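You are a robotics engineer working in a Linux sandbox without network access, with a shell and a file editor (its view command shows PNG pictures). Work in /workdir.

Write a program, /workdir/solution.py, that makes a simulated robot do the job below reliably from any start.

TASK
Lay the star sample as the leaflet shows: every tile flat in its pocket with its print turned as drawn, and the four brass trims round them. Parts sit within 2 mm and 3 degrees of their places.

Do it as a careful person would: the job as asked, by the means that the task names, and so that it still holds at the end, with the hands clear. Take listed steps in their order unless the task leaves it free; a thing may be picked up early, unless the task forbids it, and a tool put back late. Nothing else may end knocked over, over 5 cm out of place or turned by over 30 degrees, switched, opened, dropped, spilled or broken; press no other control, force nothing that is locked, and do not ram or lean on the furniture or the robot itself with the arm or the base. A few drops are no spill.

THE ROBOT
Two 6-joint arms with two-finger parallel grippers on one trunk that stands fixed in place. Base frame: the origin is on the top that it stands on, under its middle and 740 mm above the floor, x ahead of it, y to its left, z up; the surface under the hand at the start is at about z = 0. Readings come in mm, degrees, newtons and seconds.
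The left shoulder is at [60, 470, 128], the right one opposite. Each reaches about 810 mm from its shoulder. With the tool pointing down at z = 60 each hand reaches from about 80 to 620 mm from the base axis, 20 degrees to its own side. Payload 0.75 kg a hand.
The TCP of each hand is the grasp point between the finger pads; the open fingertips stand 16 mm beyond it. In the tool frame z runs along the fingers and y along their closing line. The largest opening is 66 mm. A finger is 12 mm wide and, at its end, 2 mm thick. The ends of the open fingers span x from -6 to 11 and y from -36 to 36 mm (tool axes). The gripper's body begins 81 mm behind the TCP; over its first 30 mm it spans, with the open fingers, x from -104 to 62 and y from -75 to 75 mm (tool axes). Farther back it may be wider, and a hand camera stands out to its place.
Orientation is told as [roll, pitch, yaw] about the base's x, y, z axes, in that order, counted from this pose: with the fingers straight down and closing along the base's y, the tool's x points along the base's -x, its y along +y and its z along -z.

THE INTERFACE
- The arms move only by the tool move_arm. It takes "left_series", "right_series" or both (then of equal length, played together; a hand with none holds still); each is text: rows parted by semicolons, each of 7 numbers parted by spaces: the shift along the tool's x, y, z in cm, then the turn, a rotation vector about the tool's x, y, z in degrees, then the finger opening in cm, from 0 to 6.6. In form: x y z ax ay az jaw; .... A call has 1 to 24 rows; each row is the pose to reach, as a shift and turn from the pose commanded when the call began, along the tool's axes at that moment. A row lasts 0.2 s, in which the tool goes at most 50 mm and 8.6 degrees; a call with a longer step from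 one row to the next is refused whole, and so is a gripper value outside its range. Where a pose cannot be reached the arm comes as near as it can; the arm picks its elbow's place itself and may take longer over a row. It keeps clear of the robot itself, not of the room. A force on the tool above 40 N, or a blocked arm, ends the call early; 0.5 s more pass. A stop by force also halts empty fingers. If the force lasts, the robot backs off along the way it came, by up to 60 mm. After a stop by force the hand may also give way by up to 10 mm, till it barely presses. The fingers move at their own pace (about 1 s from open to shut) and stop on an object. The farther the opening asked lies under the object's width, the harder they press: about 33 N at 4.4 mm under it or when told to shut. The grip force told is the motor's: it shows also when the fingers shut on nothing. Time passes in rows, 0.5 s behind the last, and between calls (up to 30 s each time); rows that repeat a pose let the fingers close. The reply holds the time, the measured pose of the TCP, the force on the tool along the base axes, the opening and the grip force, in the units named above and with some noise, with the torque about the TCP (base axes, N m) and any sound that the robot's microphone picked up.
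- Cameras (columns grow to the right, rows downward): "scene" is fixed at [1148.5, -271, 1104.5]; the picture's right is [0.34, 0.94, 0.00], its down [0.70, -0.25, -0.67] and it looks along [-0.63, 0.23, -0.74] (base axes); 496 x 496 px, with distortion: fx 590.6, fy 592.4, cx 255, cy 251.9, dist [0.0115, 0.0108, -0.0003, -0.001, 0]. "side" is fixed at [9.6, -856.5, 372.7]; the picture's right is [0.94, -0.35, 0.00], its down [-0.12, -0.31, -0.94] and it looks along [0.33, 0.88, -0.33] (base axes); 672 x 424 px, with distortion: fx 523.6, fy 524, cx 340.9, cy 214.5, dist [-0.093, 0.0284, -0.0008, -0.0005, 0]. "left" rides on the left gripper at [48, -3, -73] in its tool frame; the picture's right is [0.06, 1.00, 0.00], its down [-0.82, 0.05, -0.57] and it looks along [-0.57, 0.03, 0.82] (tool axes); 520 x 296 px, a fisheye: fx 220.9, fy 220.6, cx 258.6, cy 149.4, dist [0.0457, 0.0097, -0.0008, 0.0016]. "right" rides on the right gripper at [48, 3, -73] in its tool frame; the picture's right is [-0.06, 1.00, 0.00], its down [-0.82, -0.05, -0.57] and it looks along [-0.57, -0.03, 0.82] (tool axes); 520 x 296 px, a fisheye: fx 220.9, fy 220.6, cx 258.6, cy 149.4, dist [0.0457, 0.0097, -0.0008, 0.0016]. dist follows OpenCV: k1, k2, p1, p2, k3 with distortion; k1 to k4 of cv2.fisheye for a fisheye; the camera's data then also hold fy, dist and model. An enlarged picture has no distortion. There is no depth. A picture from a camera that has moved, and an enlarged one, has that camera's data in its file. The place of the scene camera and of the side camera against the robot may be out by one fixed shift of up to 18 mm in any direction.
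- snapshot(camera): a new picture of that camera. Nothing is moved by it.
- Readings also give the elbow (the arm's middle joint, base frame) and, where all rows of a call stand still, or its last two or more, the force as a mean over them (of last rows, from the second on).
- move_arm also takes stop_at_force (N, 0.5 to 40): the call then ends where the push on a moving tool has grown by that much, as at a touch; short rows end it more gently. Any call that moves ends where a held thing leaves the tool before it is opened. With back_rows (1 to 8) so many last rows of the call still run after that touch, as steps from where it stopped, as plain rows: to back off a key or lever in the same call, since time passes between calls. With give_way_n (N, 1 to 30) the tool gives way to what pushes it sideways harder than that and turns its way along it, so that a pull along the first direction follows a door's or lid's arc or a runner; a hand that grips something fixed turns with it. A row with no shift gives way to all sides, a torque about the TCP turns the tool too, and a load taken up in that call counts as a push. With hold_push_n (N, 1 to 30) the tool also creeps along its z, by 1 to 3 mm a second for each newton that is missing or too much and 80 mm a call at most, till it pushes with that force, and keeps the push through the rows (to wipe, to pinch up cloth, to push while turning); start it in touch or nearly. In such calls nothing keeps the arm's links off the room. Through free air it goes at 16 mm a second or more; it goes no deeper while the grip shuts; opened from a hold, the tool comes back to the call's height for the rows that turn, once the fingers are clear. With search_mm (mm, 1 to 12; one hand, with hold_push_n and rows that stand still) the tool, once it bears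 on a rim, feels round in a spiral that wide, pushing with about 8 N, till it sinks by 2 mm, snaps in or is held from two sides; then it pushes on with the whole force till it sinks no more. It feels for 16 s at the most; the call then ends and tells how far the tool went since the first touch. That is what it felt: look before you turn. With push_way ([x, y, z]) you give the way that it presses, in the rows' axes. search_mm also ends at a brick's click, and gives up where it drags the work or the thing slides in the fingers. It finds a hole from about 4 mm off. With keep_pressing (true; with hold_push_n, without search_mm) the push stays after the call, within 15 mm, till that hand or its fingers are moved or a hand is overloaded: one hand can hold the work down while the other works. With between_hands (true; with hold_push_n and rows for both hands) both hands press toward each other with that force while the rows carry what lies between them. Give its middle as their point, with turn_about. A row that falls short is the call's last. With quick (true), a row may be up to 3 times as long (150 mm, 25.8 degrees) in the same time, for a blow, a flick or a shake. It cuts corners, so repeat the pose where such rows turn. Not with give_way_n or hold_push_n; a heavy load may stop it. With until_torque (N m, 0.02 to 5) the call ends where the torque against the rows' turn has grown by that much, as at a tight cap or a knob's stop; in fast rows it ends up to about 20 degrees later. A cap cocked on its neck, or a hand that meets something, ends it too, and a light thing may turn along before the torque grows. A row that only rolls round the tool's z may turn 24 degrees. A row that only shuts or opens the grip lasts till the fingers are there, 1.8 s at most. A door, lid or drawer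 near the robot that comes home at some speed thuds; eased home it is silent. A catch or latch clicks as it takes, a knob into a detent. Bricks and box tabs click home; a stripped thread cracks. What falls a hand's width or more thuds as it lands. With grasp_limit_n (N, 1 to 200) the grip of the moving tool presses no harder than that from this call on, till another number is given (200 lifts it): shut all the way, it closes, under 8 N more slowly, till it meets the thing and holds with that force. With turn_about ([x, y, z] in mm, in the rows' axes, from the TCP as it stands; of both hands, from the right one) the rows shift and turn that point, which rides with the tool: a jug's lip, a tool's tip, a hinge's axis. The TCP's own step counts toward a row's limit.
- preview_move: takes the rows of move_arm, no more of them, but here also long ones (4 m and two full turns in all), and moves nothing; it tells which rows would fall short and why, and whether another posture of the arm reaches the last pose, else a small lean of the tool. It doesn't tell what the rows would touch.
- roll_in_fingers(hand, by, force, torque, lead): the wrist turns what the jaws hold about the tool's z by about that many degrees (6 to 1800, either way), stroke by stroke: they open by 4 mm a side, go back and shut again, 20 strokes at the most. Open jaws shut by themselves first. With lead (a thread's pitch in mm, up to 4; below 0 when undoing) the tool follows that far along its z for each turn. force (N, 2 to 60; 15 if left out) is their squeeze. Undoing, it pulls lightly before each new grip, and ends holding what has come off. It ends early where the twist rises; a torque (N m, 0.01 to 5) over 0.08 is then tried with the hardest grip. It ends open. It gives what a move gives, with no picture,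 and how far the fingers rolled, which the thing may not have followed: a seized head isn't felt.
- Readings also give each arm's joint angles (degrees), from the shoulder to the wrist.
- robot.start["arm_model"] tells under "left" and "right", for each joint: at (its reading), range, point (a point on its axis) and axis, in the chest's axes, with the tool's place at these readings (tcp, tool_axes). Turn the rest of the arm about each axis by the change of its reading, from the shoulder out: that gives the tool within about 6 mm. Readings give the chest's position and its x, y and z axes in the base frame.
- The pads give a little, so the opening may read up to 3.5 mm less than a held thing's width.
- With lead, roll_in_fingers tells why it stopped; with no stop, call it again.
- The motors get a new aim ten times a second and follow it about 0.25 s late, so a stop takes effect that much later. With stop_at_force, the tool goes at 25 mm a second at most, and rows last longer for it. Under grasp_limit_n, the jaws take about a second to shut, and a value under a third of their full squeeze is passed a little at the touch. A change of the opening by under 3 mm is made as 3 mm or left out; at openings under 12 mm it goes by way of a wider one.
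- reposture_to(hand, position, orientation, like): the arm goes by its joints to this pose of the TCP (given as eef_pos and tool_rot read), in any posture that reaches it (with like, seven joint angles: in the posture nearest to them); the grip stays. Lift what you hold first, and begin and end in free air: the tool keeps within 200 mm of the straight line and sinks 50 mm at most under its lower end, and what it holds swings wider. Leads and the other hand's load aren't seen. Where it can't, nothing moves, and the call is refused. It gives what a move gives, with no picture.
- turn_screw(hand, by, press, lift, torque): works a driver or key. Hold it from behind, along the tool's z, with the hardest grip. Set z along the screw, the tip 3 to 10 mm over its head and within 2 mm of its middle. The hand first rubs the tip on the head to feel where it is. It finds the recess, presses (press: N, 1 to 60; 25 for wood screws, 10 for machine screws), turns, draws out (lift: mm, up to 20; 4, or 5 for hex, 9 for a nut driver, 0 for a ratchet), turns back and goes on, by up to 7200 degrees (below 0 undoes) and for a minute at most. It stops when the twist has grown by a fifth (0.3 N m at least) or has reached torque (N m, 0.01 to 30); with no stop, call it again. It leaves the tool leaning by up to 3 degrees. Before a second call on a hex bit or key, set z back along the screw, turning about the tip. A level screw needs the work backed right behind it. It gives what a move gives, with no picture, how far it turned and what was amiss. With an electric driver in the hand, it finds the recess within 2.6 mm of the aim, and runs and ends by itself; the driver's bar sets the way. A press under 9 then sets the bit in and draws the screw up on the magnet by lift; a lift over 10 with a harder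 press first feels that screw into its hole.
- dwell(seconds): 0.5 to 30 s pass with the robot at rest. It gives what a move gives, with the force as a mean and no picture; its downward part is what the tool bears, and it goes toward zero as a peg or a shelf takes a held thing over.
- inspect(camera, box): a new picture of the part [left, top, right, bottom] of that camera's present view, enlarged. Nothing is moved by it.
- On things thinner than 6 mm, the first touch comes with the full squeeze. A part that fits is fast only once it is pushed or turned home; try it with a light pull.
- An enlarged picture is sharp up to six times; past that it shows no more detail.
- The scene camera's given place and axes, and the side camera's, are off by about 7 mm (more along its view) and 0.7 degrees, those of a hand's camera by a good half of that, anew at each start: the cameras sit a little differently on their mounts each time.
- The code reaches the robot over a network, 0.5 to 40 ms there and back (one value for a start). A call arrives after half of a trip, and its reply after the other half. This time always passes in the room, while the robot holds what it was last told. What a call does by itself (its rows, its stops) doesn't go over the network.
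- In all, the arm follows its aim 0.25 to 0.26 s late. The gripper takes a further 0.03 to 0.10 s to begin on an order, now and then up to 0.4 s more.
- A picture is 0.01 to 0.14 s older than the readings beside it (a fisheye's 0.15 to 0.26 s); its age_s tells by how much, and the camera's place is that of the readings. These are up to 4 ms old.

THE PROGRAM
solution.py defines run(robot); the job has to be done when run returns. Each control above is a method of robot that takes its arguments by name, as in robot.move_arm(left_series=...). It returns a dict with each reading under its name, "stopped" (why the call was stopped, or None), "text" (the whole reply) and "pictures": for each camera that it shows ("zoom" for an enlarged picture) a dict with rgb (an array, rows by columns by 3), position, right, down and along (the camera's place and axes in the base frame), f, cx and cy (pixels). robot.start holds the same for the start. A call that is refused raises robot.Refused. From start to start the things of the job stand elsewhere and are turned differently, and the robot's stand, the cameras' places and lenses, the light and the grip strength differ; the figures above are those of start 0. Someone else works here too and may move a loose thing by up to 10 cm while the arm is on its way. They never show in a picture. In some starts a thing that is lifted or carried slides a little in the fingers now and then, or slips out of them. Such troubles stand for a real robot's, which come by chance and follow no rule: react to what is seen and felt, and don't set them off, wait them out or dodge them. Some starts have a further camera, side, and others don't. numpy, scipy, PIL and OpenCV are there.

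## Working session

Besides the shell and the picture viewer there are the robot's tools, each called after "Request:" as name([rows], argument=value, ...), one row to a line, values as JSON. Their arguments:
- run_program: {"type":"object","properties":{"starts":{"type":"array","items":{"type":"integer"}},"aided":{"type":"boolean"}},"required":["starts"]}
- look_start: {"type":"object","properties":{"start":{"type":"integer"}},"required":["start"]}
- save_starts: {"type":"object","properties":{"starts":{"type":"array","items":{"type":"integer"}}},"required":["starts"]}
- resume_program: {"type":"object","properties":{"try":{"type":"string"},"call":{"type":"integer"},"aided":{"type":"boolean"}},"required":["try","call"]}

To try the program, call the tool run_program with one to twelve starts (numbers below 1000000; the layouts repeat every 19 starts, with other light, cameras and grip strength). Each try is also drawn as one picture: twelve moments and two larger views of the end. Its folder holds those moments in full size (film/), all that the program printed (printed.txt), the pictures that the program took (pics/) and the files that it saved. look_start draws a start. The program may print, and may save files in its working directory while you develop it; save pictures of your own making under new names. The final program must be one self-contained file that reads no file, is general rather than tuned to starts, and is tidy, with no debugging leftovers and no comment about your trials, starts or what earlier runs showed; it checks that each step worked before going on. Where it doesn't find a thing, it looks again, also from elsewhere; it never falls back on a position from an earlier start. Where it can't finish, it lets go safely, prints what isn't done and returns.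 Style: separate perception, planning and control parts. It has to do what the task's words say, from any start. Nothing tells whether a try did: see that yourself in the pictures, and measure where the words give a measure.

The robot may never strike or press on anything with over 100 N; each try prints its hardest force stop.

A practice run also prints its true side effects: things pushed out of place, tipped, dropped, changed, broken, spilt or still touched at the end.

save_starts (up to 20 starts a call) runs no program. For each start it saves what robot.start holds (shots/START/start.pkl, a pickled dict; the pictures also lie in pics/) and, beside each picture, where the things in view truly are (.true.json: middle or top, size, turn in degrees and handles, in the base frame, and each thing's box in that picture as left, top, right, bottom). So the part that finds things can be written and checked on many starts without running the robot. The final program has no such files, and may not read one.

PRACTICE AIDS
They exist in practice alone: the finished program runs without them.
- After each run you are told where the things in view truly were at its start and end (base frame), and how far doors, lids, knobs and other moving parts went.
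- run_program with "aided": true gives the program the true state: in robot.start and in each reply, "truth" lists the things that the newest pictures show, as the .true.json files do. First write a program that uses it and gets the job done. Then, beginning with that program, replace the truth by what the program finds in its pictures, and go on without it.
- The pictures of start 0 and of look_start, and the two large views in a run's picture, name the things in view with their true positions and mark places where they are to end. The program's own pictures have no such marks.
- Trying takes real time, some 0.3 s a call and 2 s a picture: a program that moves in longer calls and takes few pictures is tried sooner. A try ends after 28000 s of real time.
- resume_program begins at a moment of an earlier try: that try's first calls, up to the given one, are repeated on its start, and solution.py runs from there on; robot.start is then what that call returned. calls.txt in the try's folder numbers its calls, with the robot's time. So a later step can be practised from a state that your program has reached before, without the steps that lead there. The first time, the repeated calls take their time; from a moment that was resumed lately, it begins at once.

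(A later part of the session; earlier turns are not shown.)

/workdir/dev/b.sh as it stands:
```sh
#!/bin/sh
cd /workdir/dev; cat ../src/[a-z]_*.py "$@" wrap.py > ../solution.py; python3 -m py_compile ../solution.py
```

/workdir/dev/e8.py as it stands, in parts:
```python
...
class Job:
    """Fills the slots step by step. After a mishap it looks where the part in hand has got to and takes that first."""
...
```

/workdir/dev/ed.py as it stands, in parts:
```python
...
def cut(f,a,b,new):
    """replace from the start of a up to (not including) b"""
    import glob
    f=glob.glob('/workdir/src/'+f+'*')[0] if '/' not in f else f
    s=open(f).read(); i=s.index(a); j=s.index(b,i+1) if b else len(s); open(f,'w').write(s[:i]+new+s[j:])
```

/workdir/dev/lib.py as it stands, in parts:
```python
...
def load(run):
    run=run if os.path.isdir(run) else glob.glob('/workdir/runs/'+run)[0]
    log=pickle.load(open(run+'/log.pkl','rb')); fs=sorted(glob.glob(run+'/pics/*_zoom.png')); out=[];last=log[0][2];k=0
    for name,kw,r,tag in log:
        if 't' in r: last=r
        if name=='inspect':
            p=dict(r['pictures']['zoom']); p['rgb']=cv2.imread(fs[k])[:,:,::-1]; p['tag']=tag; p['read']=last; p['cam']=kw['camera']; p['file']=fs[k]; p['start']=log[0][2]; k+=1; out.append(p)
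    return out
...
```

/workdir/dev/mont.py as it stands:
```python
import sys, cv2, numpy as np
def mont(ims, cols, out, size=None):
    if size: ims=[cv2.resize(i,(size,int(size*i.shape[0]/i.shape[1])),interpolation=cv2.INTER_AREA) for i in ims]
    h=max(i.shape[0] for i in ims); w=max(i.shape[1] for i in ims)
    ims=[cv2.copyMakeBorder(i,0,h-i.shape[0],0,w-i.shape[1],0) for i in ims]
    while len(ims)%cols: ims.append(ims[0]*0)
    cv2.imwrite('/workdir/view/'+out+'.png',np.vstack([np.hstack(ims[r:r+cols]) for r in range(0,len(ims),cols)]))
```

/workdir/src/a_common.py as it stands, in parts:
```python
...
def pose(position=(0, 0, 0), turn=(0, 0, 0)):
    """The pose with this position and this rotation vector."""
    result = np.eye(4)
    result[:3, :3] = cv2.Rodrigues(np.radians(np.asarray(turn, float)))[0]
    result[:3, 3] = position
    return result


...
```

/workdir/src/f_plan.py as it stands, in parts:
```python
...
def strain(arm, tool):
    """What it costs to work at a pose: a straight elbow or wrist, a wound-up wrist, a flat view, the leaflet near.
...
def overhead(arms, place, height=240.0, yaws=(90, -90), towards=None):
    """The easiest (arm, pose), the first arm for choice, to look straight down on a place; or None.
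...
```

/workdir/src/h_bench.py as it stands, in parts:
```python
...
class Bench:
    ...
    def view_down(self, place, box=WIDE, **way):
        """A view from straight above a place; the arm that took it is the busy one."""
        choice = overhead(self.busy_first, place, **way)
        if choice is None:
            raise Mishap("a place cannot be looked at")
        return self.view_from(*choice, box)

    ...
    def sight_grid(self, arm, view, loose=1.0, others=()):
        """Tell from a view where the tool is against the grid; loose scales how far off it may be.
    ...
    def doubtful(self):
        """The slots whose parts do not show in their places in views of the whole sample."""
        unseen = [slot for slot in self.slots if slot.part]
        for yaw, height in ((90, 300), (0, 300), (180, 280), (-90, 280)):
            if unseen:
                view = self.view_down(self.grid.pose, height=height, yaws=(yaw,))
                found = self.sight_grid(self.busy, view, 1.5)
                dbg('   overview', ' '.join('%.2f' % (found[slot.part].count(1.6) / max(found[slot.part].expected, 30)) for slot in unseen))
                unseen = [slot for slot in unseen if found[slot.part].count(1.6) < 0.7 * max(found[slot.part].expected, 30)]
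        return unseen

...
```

```bash
cd /workdir; cat src/i_hands.py src/j_job.py; cat dev/wrap.py
```

```text
# ======================================================================================================
# Control: taking parts and laying them
# ======================================================================================================

class Hands:
    """What the hands do with one part, steered by their cameras."""

    def __init__(self, bench):
        self.bench = bench

    def servo(self, arm, sight, aim, tolerance, hover=0.0, capture=np.inf, tries=14):
        """Look and nudge in turn till the fingertips are at aim(); the tolerance widens as the tries go by.

        The hand stays hover mm above that while it is farther off to the side, or turned more, than capture.
        """
        tolerance = np.array(tolerance, float)
        for count in range(tries):
            self.note = ''
            sight()
            miss = arm.miss(aim())
            dbg('      miss', miss, self.note)
            if (np.abs(miss) <= tolerance * (1 + count / tries)).all():
                return
            arm.nudge(aim(), tolerance, 0.0 if (np.abs(miss[[0, 1, 5]]) < capture).all() else hover)
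        raise Mishap("the hand does not settle")

    def sight_part(self, arm, part, box, reach):
        """Correct a loose part's pose from a new picture; reach is how many mm it may be off."""
        bench, view, seen, before = self.bench, arm.look(box), copy.copy(part), part.pose
        if bench.on_grid(part):
            bench.sight_grid(arm, view, others=[part])
        others = [thing for thing in bench.loose + bench.laid if thing is not part and thing.top > part.top - 3]
        scale = pixels_per_mm(view, carry(view.tool, FINGERTIP) * (1, 1, 0) + UP * part.top)
        edges = refine_loose(view, seen, others, narrowing(reach * scale), reach, 4.0)
        moved = np.linalg.norm(seen.position - part.position)
        if edges.share(1.8) < 0.55 or moved > 2.5 * reach or not shows_print(view, seen):
            dbg('lost part %.2f' % edges.share(1.8), twist_between(before, seen.pose))
            raise Mishap(f"a {part.kind} part is not where it was")
        part.spread = part.spread + spread_of(reach / 9, reach / 30)
        part.learn(seen.pose, edges.spread)
        if part.kind != "trim" and tilt_of(part.pose) < 4:
            part.learn(aligned(part.pose, UP), spread_of(100.0, (0.4, 0.4, 100.0)))
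        self.note = 'part %.2f seen %s -> %s z %.1f tilt %.1f' % (edges.share(1.8), twist_between(before, seen.pose), twist_between(before, part.pose)[[0, 1, 2]], part.bottom, tilt_of(part.pose))

    def sight_load(self, arm):
        """Measure how the part sits in the fingers; returns the view, in which the part hides what is behind it."""
        if not arm.holds:
            raise Mishap("the part is not in the fingers")
        load = arm.load
        view = arm.look(WIDE if load.part.kind == "trim" else CLOSE)
        for reach, give in ((8, 2.0), (30, 6.0)):
            seen = Thing(load.part.kind, view.tool @ load.pose)
            spread = spread_of((2 * give, 1.0, 2 * give), (0.5, give, 1.0), view.tool[:3, :3])
            edges = fit(view, [seen], narrowing(reach), free={seen: spread})[seen]
            if edges.share(1.8) > 0.6:
                break
        else:
            dbg('held', edges.share(1.8))
            raise Mishap("the part cannot be made out in the fingers")
        part = load.known.carried(view.tool)
        if not part.learn(seen.pose, edges.spread):
            dbg('SLID', twist_between(load.known.pose, inverse(view.tool) @ part.pose))
            load.known = part.carried(inverse(view.tool))
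        load.pose = inverse(view.tool) @ part.pose
        self.note = 'held %.2f seen %s -> %s' % (edges.share(1.8), twist_between(load.known.pose, inverse(view.tool) @ seen.pose), twist_between(load.known.pose, load.pose)[[0, 1, 2, 4]])
        view.riders.append(carry(load.pose, part.shape.corners))
        return view

    def sight_both(self, arm, loose):
        view = self.sight_load(arm)
        self.bench.sight_grid(arm, view, loose)
        self.note += ' ' + view.note

    def take(self, arm, grasp):
        """Pick up a loose part; a trim's end is looked at first, to tell where its middle is."""
        bench, part = self.bench, grasp.part
        is_trim, height = part.kind == "trim", max(TRAVEL_HEIGHT, part.top + 30)
        if is_trim:
            bench.travel(arm, at_least(grasp.end_view, height), FULL_OPENING)
            self.sight_part(arm, part, CLOSE, 10.0)
            dbg('   end', self.note)
        bench.travel(arm, at_height(grasp.tool, height + 5), FULL_OPENING)
        self.sight_part(arm, part, WIDE, 4.0 if is_trim else 7.0)
        dbg('   above', self.note)
        if grasp.make_room(bench.obstacles) == np.inf:
            raise Mishap("there is no room for the fingers")
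        arm.opening = grasp.opening
        arm.move(backed(grasp.tool, grasp.depth + 7), pace=15)
        self.servo(arm, lambda: self.sight_part(arm, part, WIDE if is_trim else CLOSE, 3.0), lambda: grasp.tool,
                   (1.5, min(1.5, grasp.gap / 2.5), 1.1, 1.6, 1.6, 0.8 if is_trim else 1.5),
                   hover=grasp.depth + 5, capture=(4, max(grasp.gap - 3, 1.0), 3))
        self.close_on(arm, grasp)
        bench.loose.remove(part)
        arm.move(raised(arm.tool, 4), at_height(arm.tool, height), pace=12)
        self.sight_load(arm)
        dbg('   lifted', self.note)

    def close_on(self, arm, grasp):
        arm.grip(max(grasp.breadth - 10, 0))
        arm.load = Load(grasp, arm.tool)
        dbg('   gripped', arm.width, arm.load.pose[:3, 3], np.sqrt(np.diag(arm.load.known.spread)), arm.force)
        if not arm.holds:
            self.let_go(arm, grasp.opening)
            raise Mishap("the fingers did not close on the part as they should")

    def let_go(self, arm, opening):
        arm.load.part.pose, arm.load = arm.tool @ arm.load.pose, None
        arm.grip(opening)

    def put(self, arm, place):
        """Let the held part go just over a place in the grid, with the fingertips clear of the laid tiles.

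        A trim comes down a little outside its place, where the mitres of its neighbours leave it more room.
        """
        bench, part = self.bench, arm.load.part

        def aim(outward=0.0):
            tool = bench.grid.pose @ place @ pose((0, outward, RIM_TOP - FLOOR + 1.0)) @ inverse(arm.load.pose)
            return at_least(tool, TILE_TOP + 2.2)

        def sight():
            self.sight_both(arm, 0.6)
        bench.travel(arm, at_least(aim(), TRAVEL_HEIGHT))
        self.sight_both(arm, 1.5)
        dbg('   over', self.note)
        if part.kind == "trim":
            arm.move(raised(aim(4.0), 17), pace=12)
            self.servo(arm, sight, lambda: raised(aim(4.0), 2.5), (1.2, 1.2, 1.5, 1.5, 0.6, 0.4), 14.0, (2.2, 2.2, 0.8))
            self.servo(arm, sight, lambda: aim(0.6), (0.6, 0.55, 1.5, 1.5, 0.6, 0.25))
        else:
            arm.move(raised(aim(), 10), pace=12)
            self.servo(arm, sight, aim, (0.55, 0.55, 1.3, 1.5, 1.5, 0.6), 9.0, (2.2, 2.2, 1.5))
        self.let_go(arm, arm.load.breadth + 10)
        part.pose = bench.grid.pose @ place
        bench.rise(arm, TRAVEL_HEIGHT)

    def set_down(self, arm):
        """Let the held part go just over its refuge; it is a loose part again."""
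        load, part = arm.load, arm.load.part
        tool = raised(load.refuge, load.floor + 2.5 - carry(load.refuge @ load.pose, part.shape.corners)[:, 2].min())
        self.bench.travel(arm, at_least(tool, TRAVEL_HEIGHT))
        arm.move(raised(tool, 7), pace=12)
        self.servo(arm, lambda: None, lambda: tool, (2.5, 2.5, 1.3, 2.0, 1.5, 2.0))
        self.let_go(arm, load.opening)
        part.pose, part.spread, part.rough = raised(part.pose, -2.5), spread_of(6.0, 6.0), part.kind == "trim"
        self.bench.loose.append(part)
        self.bench.rise(arm, TRAVEL_HEIGHT)

    def move_aside(self, arm, grasp, spot):
        self.take(arm, grasp)
        arm.load.refuge, arm.load.floor = grasp.tool_over(spot), spot[2, 3]
        self.set_down(arm)

    def stand_up(self, giver, first, meeting, taker, second, spot):
        """Roll a lying trim upright by passing it from hand to hand over the grid, by which both hands steer."""
        bench, trim = self.bench, first.part
        self.take(giver, first)
        bench.travel(giver, meeting @ inverse(giver.load.pose))
        self.sight_both(giver, 2.0)
        dbg('   meeting', self.note)
        trim.pose, trim.spread, second.part = giver.tool @ giver.load.pose, spread_of(1.5, 1.0), trim

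        def sight(loose=0.8):
            view = taker.look()
            bench.sight_grid(taker, view, loose, others=[trim, hand_of(giver)])
            self.note = view.note
        try:
            taker.drift, taker.opening = np.zeros(6), second.opening
            taker.move(backed(second.tool, 90), backed(second.tool, 35))
            sight(2.0)
            dbg('   taker', self.note)
            taker.move(backed(second.tool, second.depth + 7), pace=12)
            self.servo(taker, sight, lambda: second.tool, (2.5, 1.2, 1.3, 1.6, 1.2, 1.0), second.depth + 5, (5, 3.5, 3))
            self.close_on(taker, second)
            taker.load.refuge, taker.load.floor, bench.busy = second.tool_over(spot), spot[2, 3], taker
            self.let_go(giver, first.opening)
        finally:
            free = giver if taker.load else taker
            free.move(backed(free.tool, 60), pace=15)
            bench.park(free)
        self.sight_load(taker)
        dbg('   passed', self.note)
        self.set_down(taker)

    def lies_right(self, part, place, view):
        self.bench.sight_grid(self.bench.busy, view, others=[part])
        off = misfit(view, part, place, self.bench.laid)
        dbg('   misfit', off, twist_between(np.eye(4), inverse(place) @ part.pose), view.note)
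        return (off < ((2.2, 2.0) if part.kind == "trim" else 1.35)).all()

    def settle(self, part, place, glance):
        """Whether a part lies flat in a place; a tile that rests on a rib there is drawn off it.

        With glance, a tile is first looked at from where the busy hand is.
        """
        bench = self.bench
        if part.kind == "trim":
            return self.lies_right(part, place, bench.view_down(place, towards=bench.grid.position))
        if glance and self.lies_right(part, place, bench.busy.look(CLOSE)):
            return True
        for tries_left in (3, 2, 1, 0):
            if self.lies_right(part, place, bench.view_down(place, CLOSE, height=170.0, yaws=(0, 90, 180, 270))):
                return True
            if not tries_left or not is_near(part.pose, place):
                return False
            self.coax(part, place)

    def coax(self, tile, place):
        """Press lightly on a tile and draw it toward its pocket, on past it by what the arm gives."""
        dbg('COAX')
        bench, way = self.bench, twist_between(tile.pose, place) * (1, 1, 0, 0, 0, 1)
        choice = best_press(bench.busy_first, tile.pose)
        if choice is None:
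            raise Mishap("a tile on a rib is out of reach")
        arm, tool = choice
        bench.travel(arm, at_height(tool, TRAVEL_HEIGHT), 24.0)
        bench.sight_grid(arm, arm.look(), others=[tile])
        pressing = at_height(tool, TILE_TOP - 1.5)
        arm.move(raised(pressing, 12), pace=12)
        arm.move(pressing, pace=3)
        dbg('   pressed', arm.miss(pressing), arm.force)
        arm.move(twisted(pressing, 1.2 * way + np.r_[3 * unit(way[:3]), 0, 0, 0]), pace=1.5)
        dbg('   drawn', arm.miss(pressing), arm.force)
        bench.rise(arm, TRAVEL_HEIGHT)
        tile.pose = twisted(tile.pose, twist_between(tile.pose, place) / 2)


# ======================================================================================================
# The job: the leaflet's steps in their order, and what to do after a mishap
# ======================================================================================================

class Job:
    """Fills the slots step by step. After a mishap it looks where the part in hand has got to and takes that first."""

    ROUNDS = 20

    def __init__(self, robot):
        self.bench = Bench(robot)
        self.hands = Hands(self.bench)
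        self.part = self.first = self.trouble = None

    def open_slots(self):
        return [slot for slot in self.bench.slots if not slot.part]

    def places(self, slot):
        return [self.bench.grid.pose @ place for place in slot.places()]

    def lay_sample(self):
        self.bench.calibrate()
        self.bench.survey()
        for _ in range(3):
            while self.open_slots():
                step = self.open_slots()[0].step
                self.persist(self.advance, lambda: all(slot.step != step for slot in self.open_slots()))
            self.persist(self.inspect_sample)
            if not self.open_slots():
                return

    def persist(self, action, done=None):
        """Repeat an action till done() holds, or else till it has once gone through; recover after each mishap."""
        for _ in range(self.ROUNDS):
            try:
                if self.trouble:
                    self.recover()
                if not (done and done()):
                    checkpoint(self.bench)
                    action()
                if not done or done():
                    return
            except Mishap as mishap:
                dbg('MISHAP', mishap)
                print(f"Mishap: {mishap}")
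                self.trouble, arm = mishap, self.bench.busy
                arm.troubles.append(arm.tool)
                if arm.load:
                    arm.load.part.pose = arm.tool @ arm.load.pose
        raise Mishap("too many tries have failed")

    def advance(self):
        """Lay one part of the step that is due, or else get one ready for that."""
        bench, kind = self.bench, self.open_slots()[0].kind
        stray = [part for part in bench.loose if bench.on_grid(part) and not part.rough]
        self.first = self.first if self.first in bench.loose else next(iter(stray), None)
        if self.first and self.first.kind != kind:
            if self.move_aside(self.first):
                return
        parts = bench.gather(kind)
        if self.stand_up([part for part in parts if on_its_side(part)]):
            return
        slots = [slot for slot in self.open_slots() if slot.kind == kind]
        pairs = pairings(bench.busy_first, [part for part in parts if not on_its_side(part)], slots,
                         bench.grid.pose, self.first)
        if not any(self.lay(*pair) for pair in pairs) and not any(self.move_aside(*pair) for pair in pairs):
            self.part = self.first or next(iter(parts), None)
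            raise Mishap(f"no {kind} part can be taken")

    def lay(self, part, slot):
        """Bring a part to its slot; returns whether there was a way to try that."""
        bench, places = self.bench, self.places(slot)
        choice = bench.is_clear(part, places[0], 1.0) and best_grasp(bench.arms, part, places, bench.obstacles)
        if not choice:
            return False
        (arm, grasp, k), self.part = choice, part
        dbg(arm.side, slot, 'from', part.position, 'yaw', grasp.yaw, 'lean', grasp.lean, 'gap', grasp.gap, 'shift', grasp.shift, 'slot yaw %.0f' % wrapped(yaw_of(places[k]) + grasp.yaw))
        self.hands.take(arm, grasp)
        self.hands.put(arm, slot.places()[k])
        self.accept(part, slot, places[k], glance=True)
        return True

    def accept(self, part, slot, place, glance=False):
        """Count a part as laid if it lies right in its slot; else it is a loose part, and the first to be taken."""
        bench = self.bench
        bench.loose, slot.part = [each for each in bench.loose if each is not part], None
        if self.hands.settle(part, place, glance):
            slot.part, part.pose, part.rough, self.first = part, place, False, None
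        else:
            dbg('NOT SEATED')
            self.first = bench.look_for(part)
        self.part = None

    def move_aside(self, part, slot=None):
        """Put a part on a free spot, one from which its slot can be reached; returns whether there was a way."""
        bench = self.bench
        spots = [spot for spot in bench.spots(part) if not slot or leads_on(bench.arms, part.kind, spot, self.places(slot))]
        choice = best_grasp(bench.arms, part, spots, bench.obstacles)
        if not choice:
            return False
        (arm, grasp, k), self.part = choice, part
        dbg('ASIDE', arm.side, part.kind, part.position, 'to', spots[k][:3, 3])
        self.hands.move_aside(arm, grasp, spots[k])
        self.first = bench.look_for(part)
        return True

    def stand_up(self, trims):
        """Stand up one of these lying trims; returns whether there was a way to try that."""
        bench = self.bench
        places = [place for slot in self.open_slots() for place in self.places(slot)]
        middle = np.clip(bench.grid.position, (250, -40, 0), (330, 40, 0))
        for trim in trims:
            spots = [spot for spot in bench.spots(trim) if leads_on(bench.arms, "trim", spot, places)]
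            choice = best_handover(bench.arms, trim, middle, spots, bench.obstacles)
            if choice:
                dbg('STAND UP', choice[0].side, trim.position, choice[1].yaw, choice[1].lean, choice[1].gap, 'to', choice[5][:3, 3])
                self.part = trim
                self.hands.stand_up(*choice)
                self.first = bench.look_for(trim)
                return True
        return False

    def inspect_sample(self):
        """Look over the finished sample, and closely at whatever does not plainly lie right."""
        for slot in self.bench.doubtful():
            dbg('DOUBT', slot)
            self.part = slot.part
            self.accept(slot.part, slot, slot.part.pose)

    def recover(self):
        """Put back what is still held, find the grid again if need be, and see where the part in hand is now."""
        bench = self.bench
        bench.free_hands()
        if bench.busy.load:
            self.hands.set_down(bench.busy)
        if isinstance(self.trouble, GridLost):
            bench.find_grid(bench.busy)
        if self.part:
            self.part = self.first = bench.look_for(self.part)
            dbg('FOUND', self.part and (self.part.kind, self.part.middle, round(yaw_of(self.part.pose)), round(tilt_of(self.part.pose))))
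        slots = self.open_slots()
        for slot in (slot for slot in slots if slot.step == slots[0].step):
            for place in self.places(slot):
                if self.part and self.part.kind == slot.kind and is_near(self.part.pose, place):
                    self.accept(self.part, slot, place)
        self.part = self.trouble = None

    def finish(self):
        """Leave the hands empty and clear, and tell what is not done."""
        bench = self.bench
        for _ in range(3):
            try:
                if self.trouble:
                    bench.free_hands()
                if bench.busy and bench.busy.load:
                    self.hands.set_down(bench.busy)
                bench.use(None)
                break
            except Mishap as mishap:
                print(f"The hands are not clear yet: {mishap}")
                self.trouble = mishap
        for slot in self.open_slots():
            print(f"Not done: {slot}")
        if not self.open_slots():
            print("The sample is laid.")


def run(robot):
    job = Job(robot)
    try:
        job.lay_sample()
    except Mishap as mishap:
        print(f"Giving up: {mishap}")
        job.trouble = mishap
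    job.finish()

# ---------------- development wrapper ----------------
import pickle, time, traceback
np.set_printoptions(precision=2, suppress=True, linewidth=200)
class Rec:
    def __init__(s, robot):
        s.robot = robot; s.log = [('start', {}, s.strip(robot.start), None)]; s.start = robot.start; s.Refused = robot.Refused; s.tag = None; s.npic = 0; s.fits = []; s.t = 0
    def strip(s, r):
        d = dict(r); d['pictures'] = {c: {k: v for k, v in p.items() if k != 'rgb'} for c, p in r.get('pictures', {}).items()}
        d.pop('text', None)
        return d
    def __getattr__(s, name):
        def f(**kw):
            r = getattr(s.robot, name)(**kw)
            if name == 'inspect': s.npic += 1
            s.t = r.get('t', s.t)
            s.log.append((name, kw, s.strip(r), s.tag)); return r
        return f
    def save(s): pickle.dump(s.log, open('log.pkl', 'wb')); pickle.dump(s.fits, open('fits.pkl', 'wb'))
REC = None
def dbg(*a):
    with open('dbg.txt', 'a') as f: print('[%d p%d t%.0f]' % (len(REC.log) - 1, REC.npic - 1, REC.t), *a, file=f)
    if str(a[0])[:3].isupper(): print('[%d]' % (len(REC.log) - 1), *[str(x)[:90] for x in a])
STATES = {}
def checkpoint(bench):
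    robots = [a.robot for a in bench.arms]
    def plain(x):
        if isinstance(x, Thing): return (x.kind, x.pose, x.spread, x.rough)
    STATES[len(REC.log) - 1] = pickle.dumps(dict(arms=[{k: v for k, v in vars(a).items() if k in ('offsets', 'drift', 'sag', 'slack', 'mounts', 'mount_error', 'white', 'opening', 'command')} for a in bench.arms],
        grid=bench.grid.pose, loose=[plain(p) for p in bench.loose], laid=[plain(s.part) for s in bench.slots], busy=bench.arms.index(bench.busy) if bench.busy else None, start={k: REC.start[k] for k in ('arm_model', 'chest position')}, boards=bench.boards))
    pickle.dump(STATES, open('states.pkl', 'wb'))
def restore(robot, text):
    import base64
    d = pickle.loads(base64.b64decode(text)); robot.start = {**d['start'], **robot.start}; robot.log[0][2].update(d['start']); job = Job(robot); bench = job.bench
    def thing(x):
        if x: t = Thing(x[0], x[1]); t.spread = x[2]; t.rough = len(x) > 3 and x[3]; return t
    for a, v in zip(bench.arms, d['arms']): vars(a).update(v)
    bench.grid.pose, bench.loose, bench.busy = d['grid'], [thing(x) for x in d['loose']], None if d['busy'] is None else bench.arms[d['busy']]
    bench.boards = d['boards']
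    for s, x in zip(bench.slots, d['laid']): s.part = thing(x)
    return job
_look = Arm.look
def look(self, *a, **k):
    v = _look(self, *a, **k); v.number = REC.npic - 1; v.side = self.side; v.white = self.white; return v
Arm.look = look
_fit = fit
def fit(view, things, *a, **k):
    before = view.tool.copy(); f = _fit(view, things, *a, **k)
    REC.fits.append(dict(n=getattr(view, 'number', -1), side=getattr(view, 'side', None), white=getattr(view, 'white', None), before=before, tool=view.tool.copy(), mount=view.mount, opening=view.opening, things=[(t.kind, t.pose.copy(), f[t].count(), f[t].expected) for t in things]))
    return f
_run = globals().get('experiment') or run
def run(robot):
    global REC
    REC = Rec(robot); t0 = time.process_time()
    try: _run(REC)
    except Exception: print(traceback.format_exc())
    finally: print('cpu %.0f s, sim %.0f s, calls %d, pictures %d' % (time.process_time() - t0, REC.t, len(REC.log), REC.npic)); REC.save()
_look2 = Arm.look
def look2(self, *a, **k):
    v = _look2(self, *a, **k); REC.fits.append(dict(n=v.number, side=v.side, white=v.white, before=v.tool, tool=v.tool, mount=v.mount, opening=v.opening, things=[], hold=self.load.pose if self.load else None)); return v
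Arm.look = look2
```

```bash
cd /workdir/dev; cat ed.py; cat t5.py | head -40; ls ../runs
```

```text
def sub(f,a,b,n=1):
    import glob
    f=glob.glob('/workdir/src/'+f+'*')[0] if '/' not in f else f
    s=open(f).read(); assert a in s,(f,a); open(f,'w').write(s.replace(a,b) if n==0 else s.replace(a,b,n))
def cut(f,a,b,new):
    """replace from the start of a up to (not including) b"""
    import glob
    f=glob.glob('/workdir/src/'+f+'*')[0] if '/' not in f else f
    s=open(f).read(); i=s.index(a); j=s.index(b,i+1) if b else len(s); open(f,'w').write(s[:i]+new+s[j:])
from lib import *
class R: pass
def checkpoint(b): pass
for K in [int(x) for x in sys.argv[1:]] or range(19):
    r=R(); r.start=pickle.load(open(f'/workdir/shots/{K}/start.pkl','rb')); tr=json.load(open(f'/workdir/shots/{K}/pics/000_scene.true.json'))['things']
    job=Job(r); b=job.bench; b.grid.pose=pose((*tr[0]['centre'][:2],0),(0,0,wrapped(tr[0]['yaw'],90)))
    b.loose=[Thing(t['name'].split()[0],pose((*t['centre'][:2],12),(0,0,t['yaw']+180*('centre' in t['name'])))) for t in tr[1:]]
    gy=b.grid.position[1]
    miss=[k for k in ('centre','point','corner') if b.missing(k)>0]
    b.loose+=[Thing(miss[0],pose((449,[t for t in b.loose][-1].position[1],12)))]; b.survey()
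    b.loose+=[Thing('trim',pose((342,gy+s*y,12),(0,0,90-90*s))) for s in (1,-1) for y in (350,395)]
    out=[];t=time.time()
    for step in (2,3,4,5,6):
        if step==6:
            for s in (1,-1):
                ly=Thing('trim',pose((342,gy+s*440,6))@pose(turn=(90,0,0))@pose((0,0,-9)))
                places=[p for sl in job.open_slots() for p in job.places(sl)]
                sp=[x for x in b.spots(ly) if leads_on(b.arms,'trim',x,places)]
                c=best_handover(b.arms,ly,np.clip(b.grid.position,(250,-40,0),(330,40,0)),sp,b.obstacles)
                out.append('[H %d %s %s]'%(len(sp),c[0].side[0],c[5][:2,3].round()) if c else 'NOHANDOVER')
                if c: print(c[1].lean,c[4].lean,c[2][:3,3],[a.chain.reach(T,a.offsets) for a,T in ((c[0],c[1].tool),(c[0],c[1].tool_at(c[2])),(c[3],c[4].tool),(c[3],c[4].tool_over(c[5])))])
        for _ in range(4):
            kind=[s.kind for s in b.slots if s.step==step][0]
            pairs=pairings(b.arms,[p for p in b.loose if p.kind==kind],[s for s in b.slots if s.kind==kind and not s.part],b.grid.pose)
            if not pairs: out.append('none'); continue
            part,slot=pairs[0]; pl=job.places(slot); c=best_grasp(b.arms,part,pl,b.obstacles)
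            b.loose.remove(part); slot.part=part
            if not c: out.append('FAIL'); continue
            a,g,k=c; T=g.tool_at(pl[k])
            # the way there must be solvable and level
            q0=a.joints_for(at_height(g.tool,60)); q1=a.joints_for(at_height(T,60)); P=a.chain.line(q0,q1,30); hold=inverse(g.tool)@part.pose
            bad=any(p is None for p in P) or max(tilt_of(a.chain.place(p)@hold) for p in P)>1 or np.abs(np.diff(P,axis=0)).max()>14 or (np.abs(np.array(P)[:,5])>172).any()
            if bad: print(np.array([p if p is not None else np.zeros(6) for p in P]))
            part.pose=pl[k]
            out.append('%s%d/%.0f%s%s'%(a.side[0],g.lean,strain(a,T),'' if g.gap==7 else 'g%.0f'%g.gap,'BAD' if bad else ''))
    print(K,' '.join(out),'%.0fs'%(time.time()-t))
002_start1
003_start0
004_start0
005_start0
006_start0
007_start0
008_start0
009_start1
009_start13
009_start14
009_start16
009_start17
009_start4
009_start8
009_start9
010_start9
011_start9
012_start9
013_start9
014_start1
015_start9
016_start9
017_start2
018_start2
019_start1
019_start10
019_start13
019_start3
020_start13
021_start13
022_start1
```

```bash
cd /workdir/dev; cat lib.py; cat > t6.py <<'E'
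from lib import *
class R: pass
r=R(); r.start=pickle.load(open('/workdir/shots/1/start.pkl','rb'))
job=Job(r); b=job.bench
for gx in (270,317,350):
  for h in (300,270,240):
    print(gx,h,[ (lambda c: c and '%s %.1f'%(c[0].side[0],strain(*c)))(overhead(b.arms,pose((gx,0,0)),h,(y,))) for y in (90,0,180,-90,45,-45,135,-135)])
E
python3 t6.py
```

```text
import glob,pickle,sys,os,time
def dbg(*a): print(*a)
for _f in sorted(glob.glob('/workdir/src/[a-z]_*.py')): exec(compile(open(_f).read(),_f,'exec'))
from mont import mont
from scipy.optimize import least_squares
np.set_printoptions(precision=2,suppress=True,linewidth=200)
def load(run):
    run=run if os.path.isdir(run) else glob.glob('/workdir/runs/'+run)[0]
    log=pickle.load(open(run+'/log.pkl','rb')); fs=sorted(glob.glob(run+'/pics/*_zoom.png')); out=[];last=log[0][2];k=0
    for name,kw,r,tag in log:
        if 't' in r: last=r
        if name=='inspect':
            p=dict(r['pictures']['zoom']); p['rgb']=cv2.imread(fs[k])[:,:,::-1]; p['tag']=tag; p['read']=last; p['cam']=kw['camera']; p['file']=fs[k]; p['start']=log[0][2]; k+=1; out.append(p)
    return out
def read_pose(r,side): return frame(r[side+'_eef_pos'],Rotation.from_euler('xyz',r[side+'_tool_rot'],degrees=True).as_matrix()@TOOL_DOWN)
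def mkview(p,fix=np.eye(4),white=(1,1,1)):
    T=read_pose(p['read'],p['cam']); C=frame(p['position'],np.array([p['right'],p['down'],p['along']]).T)
    return View(p,fix@inverse(T)@C,T,p['read'][p['cam']+'_grip_width'],white)
def draw(view,found,s=1.5,gamma=0.7):
    im=cv2.resize((255*np.clip(view.rgb[:,:,::-1]/255,0,1)**gamma).astype(np.uint8),None,fx=s,fy=s,interpolation=cv2.INTER_CUBIC)
    for e in found.values():
        err,_,pts=e.errors(); u=view.project(pts)
        for a,b,r in zip(u,e.pixels,err):
            c=(0,255,0) if abs(r)<0.6 else (0,255,255) if abs(r)<1.2 else (0,0,255)
            cv2.circle(im,tuple((((a+.5)*s-.5)*16).astype(int)),16,c,-1,cv2.LINE_AA,4)
    return im
RUNS=sorted(glob.glob('/workdir/runs/009_*'))
import json
def dataset(tags):
    """yields (K, side, tag, view with predicted tool, truth things)"""
    OUT=pickle.load(open('/workdir/dev/g1.pkl','rb'))
    for run in RUNS:
        K=run.split('start')[1]; tr=json.load(open(f'/workdir/shots/{K}/pics/000_scene.true.json'))['things']; ps=load(run)
        G=pose((*tr[0]['centre'][:2],0),(0,0,wrapped(tr[0]['yaw'],90)))
        for side in ('left','right'):
            os_=[o for o in OUT if o['K']==K and o['side']==side]; ch=Chain(ps[0]['start'],side); fix=os_[0]['fix']
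            A=[];b=[]
            for o in os_:
                T,J=ch.forward(o['q']); d=ch.solve(o['T'],o['q'])-o['q']; W=np.diag([1,1,1,3,3,3.]); A.append(W@J); b.append(W@J@d)
            off=np.linalg.lstsq(np.vstack(A),np.concatenate(b),rcond=None)[0]
            p0=[p for p in ps if p['file']==os_[0]['file']][0]; v=mkview(p0,fix); v.tool=os_[0]['T']
            X=carry(G,[((i-1.5)*53,(j-1.5)*53,14) for i in range(4) for j in range(4)]); X=X[v.shows(X,v.cover([]),30)]
            w=np.median(v.sample(v.project(X)[None])[0],0); lum=w.mean(); w=w/w.mean()
            for p in ps:
                if p['cam']==side and p['tag'] in tags:
                    v=mkview(p,fix,w); q=ch.solve(v.tool,np.array(p['read'][side+'_joint angles'])[Chain.JOINTS]); v.tool=ch.place(q+off); v.white=w; v.lum=lum; v.G=G
                    yield K,side,p['tag'],v,tr
def overlay(v,things,s=1.0):
    im=draw(v,{},s)
    for t in things:
        sh=t.shape; P=carry(t.pose,sh.point); sight=unit(v.camera[:3,3]-P)@t.pose[:3,:3]; use=((sh.first*sight).sum(1)>sh.grazing)!=((sh.second*sight).sum(1)>sh.grazing); use&=v.in_camera(P)[:,2]>10
        c=dict(centre=(0,0,255),point=(0,255,0),corner=(255,0,255),trim=(255,255,0),grid=(0,255,255)).get(t.kind,(255,255,255))
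        for a in v.project(P[use]): cv2.circle(im,tuple((((a+.5)*s-.5)*16).astype(int)),10,c,-1,cv2.LINE_AA,4)
    return im
def joint_log(run,side):
    """per move call: (index, rows of commanded joints, joints before, joints after)"""
    log=pickle.load(open(run+'/log.pkl','rb')); ch=Chain(log[0][2],side); C=read_pose(log[0][2],side); out=[]
    def jq(r): return ch.solve(read_pose(r,side),np.array(r[side+'_joint angles'])[Chain.JOINTS])
    q=jq(log[0][2])
    for i,(name,kw,r,tag) in enumerate(log):
        if name=='reposture_to' and kw['hand']==side: C=frame(kw['position'],Rotation.from_euler('xyz',kw['orientation'],degrees=True).as_matrix()@TOOL_DOWN); q=jq(r)
        if name=='move_arm' and side+'_series' in kw:
            rows=np.array([[float(v) for v in x.split()] for x in kw[side+'_series'].split(';')]); P=[C@pose(x[:3]*10,x[3:6]) for x in rows]; C=P[-1]; q1=jq(r)
            out.append((i,np.array([ch.solve(p,q1) for p in P[-4:]]),q,q1,r)); q=q1
    return out
270 300 ['l 0.7', None, 'l 1.3', 'r 0.7', 'l 1.9', 'r 1.9', 'l 0.8', 'r 0.8']
270 270 ['l 0.6', 'l 16.6', 'l 0.6', 'r 0.6', 'l 1.0', 'r 1.0', 'l 0.8', 'r 0.8']
270 240 ['l 0.6', 'l 7.8', 'l 0.0', 'r 0.6', 'l 0.0', 'r 0.0', 'l 0.8', 'r 0.8']
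317 300 ['l 1.3', None, 'l 3.8', 'r 1.3', 'l 10.5', 'r 10.5', 'l 1.4', 'r 1.4']
317 270 ['l 0.5', None, 'l 1.0', 'r 0.5', 'l 4.4', 'r 4.4', 'l 1.1', 'r 1.1']
317 240 ['l 0.4', None, 'l 0.7', 'r 0.4', 'l 2.8', 'r 2.8', 'l 1.0', 'r 1.0']
350 300 ['l 1.1', None, 'l 7.8', 'r 1.1', None, None, 'l 1.3', 'r 1.3']
350 270 ['l 1.4', None, 'l 3.0', 'r 1.4', 'l 14.4', 'r 14.4', 'l 1.5', 'r 1.5']
350 240 ['l 0.4', None, 'l 0.9', 'r 0.4', 'l 7.0', 'r 7.0', 'l 1.2', 'r 1.2']
```

```bash
cd /workdir/dev; cat > e1.py <<'E'
from ed import *
cut('h_','        for yaw, height in ((90, 300)','                found = self.sight_grid(self.busy, view, 1.5)','''        for yaw in (90, 180, -90):
            if unseen:
                view = self.view_down(self.grid.pose, height=280.0, yaws=(yaw, yaw + 30, yaw - 30))
''')
E
python3 e1.py; ./b.sh; sed -n '/def doubtful/,/return unseen/p' ../src/h_bench.py
```

```text
    def doubtful(self):
        """The slots whose parts do not show in their places in views of the whole sample."""
        unseen = [slot for slot in self.slots if slot.part]
        for yaw in (90, 180, -90):
            if unseen:
                view = self.view_down(self.grid.pose, height=280.0, yaws=(yaw, yaw + 30, yaw - 30))
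                found = self.sight_grid(self.busy, view, 1.5)
                dbg('   overview', ' '.join('%.2f' % (found[slot.part].count(1.6) / max(found[slot.part].expected, 30)) for slot in unseen))
                unseen = [slot for slot in unseen if found[slot.part].count(1.6) < 0.7 * max(found[slot.part].expected, 30)]
        return unseen
```

Request:
run_program(starts=[3,10,5,6])

```text
start 3: the program ran to its end; ended at 109 s after 55 calls; force stops 0; side effects: none; picture: runs/023_start3/film.png
truly, at the start (base frame, mm): tile setting grid middle [316.0, 15.0, 10.0], turned -84.0 degrees; point tile middle [232.0, 212.0, 18.0], turned -180.0 degrees; point tile middle [304.0, 212.0, 18.0], turned 1.0 degrees; point tile middle [376.0, 212.0, 18.0], turned 177.0 degrees; corner tile middle [448.0, 212.0, 18.0], turned 2.0 degrees; point tile middle [232.0, 290.0, 18.0], turned -90.0 degrees; centre tile middle [304.0, 290.0, 18.0], turned 93.0 degrees; centre tile middle [376.0, 290.0, 18.0], turned -176.0 degrees; centre tile middle [448.0, 290.0, 18.0], turned 88.0 degrees; point tile middle [232.0, -192.0, 18.0], turned 0.0 degrees; point tile middle [304.0, -192.0, 18.0], turned 89.0 degrees; corner tile middle [376.0, -192.0, 18.0], turned 178.0 degrees; corner tile middle [448.0, -192.0, 18.0], turned 92.0 degrees; centre tile middle [232.0, -270.0, 18.0], turned 177.0 degrees; point tile middle [304.0, -270.0, 18.0], turned 180.0 degrees; corner tile middle [376.0, -270.0, 18.0], turned 87.0 degrees
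truly, at the end (base frame, mm): tile setting grid middle [316.0, 15.0, 10.0], turned -84.0 degrees; point tile middle [232.0, 212.0, 18.0], turned -180.0 degrees; point tile middle [304.0, 212.0, 18.0], turned 1.0 degrees; point tile middle [376.0, 212.0, 18.0], turned 177.0 degrees; corner tile middle [448.0, 212.0, 18.0], turned 2.0 degrees; point tile middle [232.0, 290.0, 18.0], turned -90.0 degrees; centre tile middle [304.0, 290.0, 18.0], turned 93.0 degrees; centre tile middle [376.0, 290.0, 18.0], turned -176.0 degrees; centre tile middle [448.0, 290.0, 18.0], turned 88.0 degrees; point tile middle [232.0, -192.0, 18.0], turned 0.0 degrees; point tile middle [304.0, -192.0, 18.0], turned 89.0 degrees; corner tile middle [376.0, -192.0, 18.0], turned 178.0 degrees; corner tile middle [448.0, -192.0, 18.0], turned 92.0 degrees; centre tile middle [232.0, -270.0, 18.0], turned 177.0 degrees; point tile middle [304.0, -270.0, 18.0], turned 180.0 degrees; corner tile middle [376.0, -270.0, 18.0], turned 87.0 degrees
Giving up: the grid could not be made out
Not done: the centre tile of step 2 at (26, 26) mm from the grid's middle
Not done: the centre tile of step 2 at (-26, 26) mm from the grid's middle
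Not done: the centre tile of step 2 at (-27, -26) mm from the grid's middle
Not done: the centre tile of step 2 at (26, -27) mm from the grid's middle
Not done: the point tile of step 3 at (80, 26) mm from the grid's middle
Not done: the point tile of step 3 at (-80, 27) mm from the grid's middle
Not done: the point tile of step 3 at (-80, -26) mm from the grid's middle
Not done: the point tile of step 3 at (80, -27) mm from the grid's middle
Not done: the point tile of step 4 at (26, 80) mm from the grid's middle
Not done: the point tile of step 4 at (-26, 80) mm from the grid's middle
Not done: the point tile of step 4 at (-27, -80) mm from the grid's middle
Not done: the point tile of step 4 at (26, -80) mm from the grid's middle
Not done: the corner tile of step 5 at (80, 80) mm from the grid's middle
Not done: the corner tile of step 5 at (-80, 80) mm from the grid's middle
Not done: the corner tile of step 5 at (-80, -79) mm from the grid's middle
Not done: the corner tile of step 5 at (79, -80) mm from the grid's middle
Not done: the trim of step 6 at (0, 114) mm from the grid's middle
Not done: the trim of step 6 at (-114, 0) mm from the grid's middle
Not done: the trim of step 6 at (-0, -114) mm from the grid's middle
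Not done: the trim of step 6 at (114, -0) mm from the grid's middle
cpu 2 s, sim 109 s, calls 56, pictures 16

start 10: the program ran to its end; ended at 1408 s after 914 calls; force stops 0; side effects: none; picture: runs/023_start10/film.png
truly, at the start (base frame, mm): tile setting grid middle [320.0, 2.0, 10.0], turned -91.0 degrees; point tile middle [222.0, 191.0, 18.0], turned -132.0 degrees; point tile middle [304.0, 212.0, 18.0], turned 1.0 degrees; point tile middle [376.0, 212.0, 18.0], turned 177.0 degrees; corner tile middle [448.0, 212.0, 18.0], turned 2.0 degrees; point tile middle [232.0, 290.0, 18.0], turned -90.0 degrees; centre tile middle [304.0, 290.0, 18.0], turned 93.0 degrees; centre tile middle [376.0, 290.0, 18.0], turned -176.0 degrees; centre tile middle [448.0, 290.0, 18.0], turned 88.0 degrees; point tile middle [231.0, -195.0, 18.0], turned 1.0 degrees; point tile middle [303.0, -193.0, 18.0], turned 90.0 degrees; corner tile middle [375.0, -191.0, 18.0], turned 179.0 degrees; corner tile middle [447.0, -189.0, 18.0], turned 94.0 degrees; centre tile middle [233.0, -273.0, 18.0], turned 179.0 degrees; point tile middle [305.0, -271.0, 18.0], turned -179.0 degrees; corner tile middle [377.0, -269.0, 18.0], turned 88.0 degrees
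truly, at the end (base frame, mm): tile setting grid middle [320.0, 2.0, 10.0], turned -91.0 degrees; point tile middle [295.0, 82.0, 20.0], turned -1.0 degrees; point tile middle [400.0, 28.0, 20.0], turned -91.0 degrees; point tile middle [347.0, 81.0, 20.0], turned 89.0 degrees; corner tile middle [401.0, 80.0, 20.0], turned -1.0 degrees; point tile middle [241.0, 30.0, 20.0], turned 179.0 degrees; centre tile middle [293.0, -24.0, 20.0], turned 179.0 degrees; centre tile middle [294.0, 29.0, 20.0], turned 89.0 degrees; centre tile middle [346.0, 28.0, 20.0], turned 0.0 degrees; point tile middle [400.0, -26.0, 20.0], turned -1.0 degrees; point tile middle [345.0, -78.0, 20.0], turned 179.0 degrees; corner tile middle [239.0, -76.0, 20.0], turned 0.0 degrees; corner tile middle [241.0, 83.0, 20.0], turned 179.0 degrees; centre tile middle [346.0, -25.0, 20.0], turned -91.0 degrees; point tile middle [292.0, -77.0, 20.0], turned -91.0 degrees; corner tile middle [399.0, -78.0, 20.0], turned -91.0 degrees
[431] STAND UP right [ 418.85 -409.25    6.27] 0 0 7.0 to [156.4   14.52   0.  ]
[521] MISHAP the part cannot be made out in the fingers
Mishap: the part cannot be made out in the fingers
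[534] FOUND ('trim', array([318.13, 350.1 ,  17.62]), 180, 0)
[589] ASIDE left trim [288.69 410.81   9.71] to [156.4   14.52   0.  ]
[610] ASIDE left trim [156.9   14.35  -0.29] to [156.4   14.52   0.  ]
[621] MISHAP the part cannot be made out in the fingers
Mishap: the part cannot be made out in the fingers
[633] FOUND ('trim', array([157.42,  16.03,   8.9 ]), -90, 0)
[633] ASIDE right trim [157.42  16.03  -0.1 ] to [156.4   14.52   0.  ]
[655] ASIDE right trim [155.16  14.86   0.06] to [156.4   14.52   0.  ]
[677] ASIDE right trim [155.99  13.39  -0.34] to [156.4   14.52   0.  ]
[699] ASIDE right trim [156.63  12.79  -0.14] to [156.4   14.52   0.  ]
[719] ASIDE right trim [156.2   14.97  -0.48] to [156.4   14.52   0.  ]
[743] ASIDE right trim [156.31  14.16  -0.48] to [156.4   14.52   0.  ]
[765] ASIDE right trim [156.35  15.23  -0.2 ] to [156.4   14.52   0.  ]
[785] ASIDE right trim [155.79  15.67  -0.12] to [156.4   14.52   0.  ]
[805] ASIDE right trim [156.3   14.55   0.05] to [156.4   14.52   0.  ]
[827] ASIDE right trim [155.92  14.87  -0.4 ] to [156.4   14.52   0.  ]
[847] ASIDE right trim [155.87  12.63  -0.66] to [156.4   14.52   0.  ]
[867] ASIDE right trim [156.07  14.96  -0.26] to [156.4   14.52   0.  ]
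[887] ASIDE right trim [155.27  13.21   0.14] to [156.4   14.52   0.  ]
Giving up: too many tries have failed
Not done: the trim of step 6 at (0, 114) mm from the grid's middle
cpu 118 s, sim 1408 s, calls 915, pictures 353

start 5: the program ran to its end; ended at 849 s after 582 calls; force stops 0; side effects: none; picture: runs/023_start5/film.png
truly, at the start (base frame, mm): tile setting grid middle [317.0, 14.0, 10.0], turned -83.0 degrees; point tile middle [238.0, 218.0, 18.0], turned -177.0 degrees; point tile middle [310.0, 221.0, 18.0], turned 4.0 degrees; point tile middle [382.0, 225.0, 18.0], turned 180.0 degrees; corner tile middle [454.0, 228.0, 18.0], turned 5.0 degrees; point tile middle [234.0, 296.0, 18.0], turned -87.0 degrees; centre tile middle [306.0, 299.0, 18.0], turned 95.0 degrees; centre tile middle [378.0, 302.0, 18.0], turned -173.0 degrees; centre tile middle [450.0, 306.0, 18.0], turned 90.0 degrees; point tile middle [232.0, -192.0, 18.0], turned 0.0 degrees; point tile middle [304.0, -192.0, 18.0], turned 89.0 degrees; corner tile middle [376.0, -192.0, 18.0], turned 178.0 degrees; corner tile middle [448.0, -192.0, 18.0], turned 92.0 degrees; centre tile middle [232.0, -270.0, 18.0], turned 177.0 degrees; point tile middle [304.0, -270.0, 18.0], turned 180.0 degrees; corner tile middle [376.0, -270.0, 18.0], turned 87.0 degrees
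truly, at the end (base frame, mm): tile setting grid middle [317.0, 14.0, 10.0], turned -83.0 degrees; point tile middle [334.0, 96.0, 20.0], turned 96.0 degrees; point tile middle [393.0, 50.0, 20.0], turned -83.0 degrees; point tile middle [235.0, 30.0, 20.0], turned -173.0 degrees; corner tile middle [387.0, 103.0, 20.0], turned -173.0 degrees; point tile middle [282.0, 89.0, 20.0], turned 7.0 degrees; centre tile middle [340.0, 43.0, 20.0], turned 7.0 degrees; centre tile middle [347.0, -9.0, 20.0], turned -84.0 degrees; centre tile middle [288.0, 37.0, 20.0], turned 97.0 degrees; point tile middle [300.0, -69.0, 20.0], turned -84.0 degrees; point tile middle [353.0, -62.0, 20.0], turned -173.0 degrees; corner tile middle [406.0, -56.0, 20.0], turned 7.0 degrees; corner tile middle [247.0, -74.0, 20.0], turned 7.0 degrees; centre tile middle [294.0, -16.0, 20.0], turned -173.0 degrees; point tile middle [400.0, -3.0, 20.0], turned 7.0 degrees; corner tile middle [229.0, 84.0, 20.0], turned 7.0 degrees
[527] MISHAP the part cannot be made out in the fingers
Mishap: the part cannot be made out in the fingers
[541] FOUND ('trim', array([ 339.25, -377.86,   20.61]), 179, 0)
The sample is laid.
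cpu 32 s, sim 849 s, calls 583, pictures 242

start 6: the program ran to its end; ended at 160 s after 74 calls; force stops 0; side effects: none; picture: runs/023_start6/film.png
truly, at the start (base frame, mm): tile setting grid middle [308.0, 50.0, 10.0], turned -88.0 degrees; point tile middle [232.0, 262.0, 18.0], turned -180.0 degrees; point tile middle [304.0, 262.0, 18.0], turned 1.0 degrees; point tile middle [376.0, 262.0, 18.0], turned 177.0 degrees; corner tile middle [448.0, 262.0, 18.0], turned 2.0 degrees; point tile middle [232.0, 340.0, 18.0], turned -90.0 degrees; centre tile middle [304.0, 340.0, 18.0], turned 93.0 degrees; centre tile middle [376.0, 340.0, 18.0], turned -176.0 degrees; centre tile middle [448.0, 340.0, 18.0], turned 88.0 degrees; point tile middle [232.0, -142.0, 18.0], turned 0.0 degrees; point tile middle [304.0, -142.0, 18.0], turned 89.0 degrees; corner tile middle [376.0, -142.0, 18.0], turned 178.0 degrees; corner tile middle [448.0, -142.0, 18.0], turned 92.0 degrees; centre tile middle [232.0, -220.0, 18.0], turned 177.0 degrees; point tile middle [304.0, -220.0, 18.0], turned 180.0 degrees; corner tile middle [376.0, -220.0, 18.0], turned 87.0 degrees
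truly, at the end (base frame, mm): tile setting grid middle [308.0, 50.0, 10.0], turned -88.0 degrees; point tile middle [232.0, 262.0, 18.0], turned -180.0 degrees; point tile middle [304.0, 262.0, 18.0], turned 1.0 degrees; point tile middle [376.0, 262.0, 18.0], turned 177.0 degrees; corner tile middle [448.0, 262.0, 18.0], turned 2.0 degrees; point tile middle [232.0, 340.0, 18.0], turned -90.0 degrees; centre tile middle [304.0, 340.0, 18.0], turned 93.0 degrees; centre tile middle [376.0, 340.0, 18.0], turned -176.0 degrees; centre tile middle [448.0, 340.0, 18.0], turned 88.0 degrees; point tile middle [232.0, -142.0, 18.0], turned 0.0 degrees; point tile middle [304.0, -142.0, 18.0], turned 89.0 degrees; corner tile middle [376.0, -142.0, 18.0], turned 178.0 degrees; corner tile middle [448.0, -142.0, 18.0], turned 92.0 degrees; centre tile middle [232.0, -220.0, 18.0], turned 177.0 degrees; point tile middle [304.0, -220.0, 18.0], turned 180.0 degrees; corner tile middle [376.0, -220.0, 18.0], turned 87.0 degrees
Giving up: the grid could not be made out
Not done: the centre tile of step 2 at (26, 26) mm from the grid's middle
Not done: the centre tile of step 2 at (-26, 26) mm from the grid's middle
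Not done: the centre tile of step 2 at (-27, -26) mm from the grid's middle
Not done: the centre tile of step 2 at (26, -27) mm from the grid's middle
Not done: the point tile of step 3 at (80, 26) mm from the grid's middle
Not done: the point tile of step 3 at (-80, 27) mm from the grid's middle
Not done: the point tile of step 3 at (-80, -26) mm from the grid's middle
Not done: the point tile of step 3 at (80, -27) mm from the grid's middle
Not done: the point tile of step 4 at (26, 80) mm from the grid's middle
Not done: the point tile of step 4 at (-26, 80) mm from the grid's middle
Not done: the point tile of step 4 at (-27, -80) mm from the grid's middle
Not done: the point tile of step 4 at (26, -80) mm from the grid's middle
Not done: the corner tile of step 5 at (80, 80) mm from the grid's middle
Not done: the corner tile of step 5 at (-80, 80) mm from the grid's middle
Not done: the corner tile of step 5 at (-80, -79) mm from the grid's middle
Not done: the corner tile of step 5 at (79, -80) mm from the grid's middle
Not done: the trim of step 6 at (0, 114) mm from the grid's middle
Not done: the trim of step 6 at (-114, 0) mm from the grid's middle
Not done: the trim of step 6 at (-0, -114) mm from the grid's middle
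Not done: the trim of step 6 at (114, -0) mm from the grid's middle
cpu 3 s, sim 160 s, calls 71, pictures 20
```

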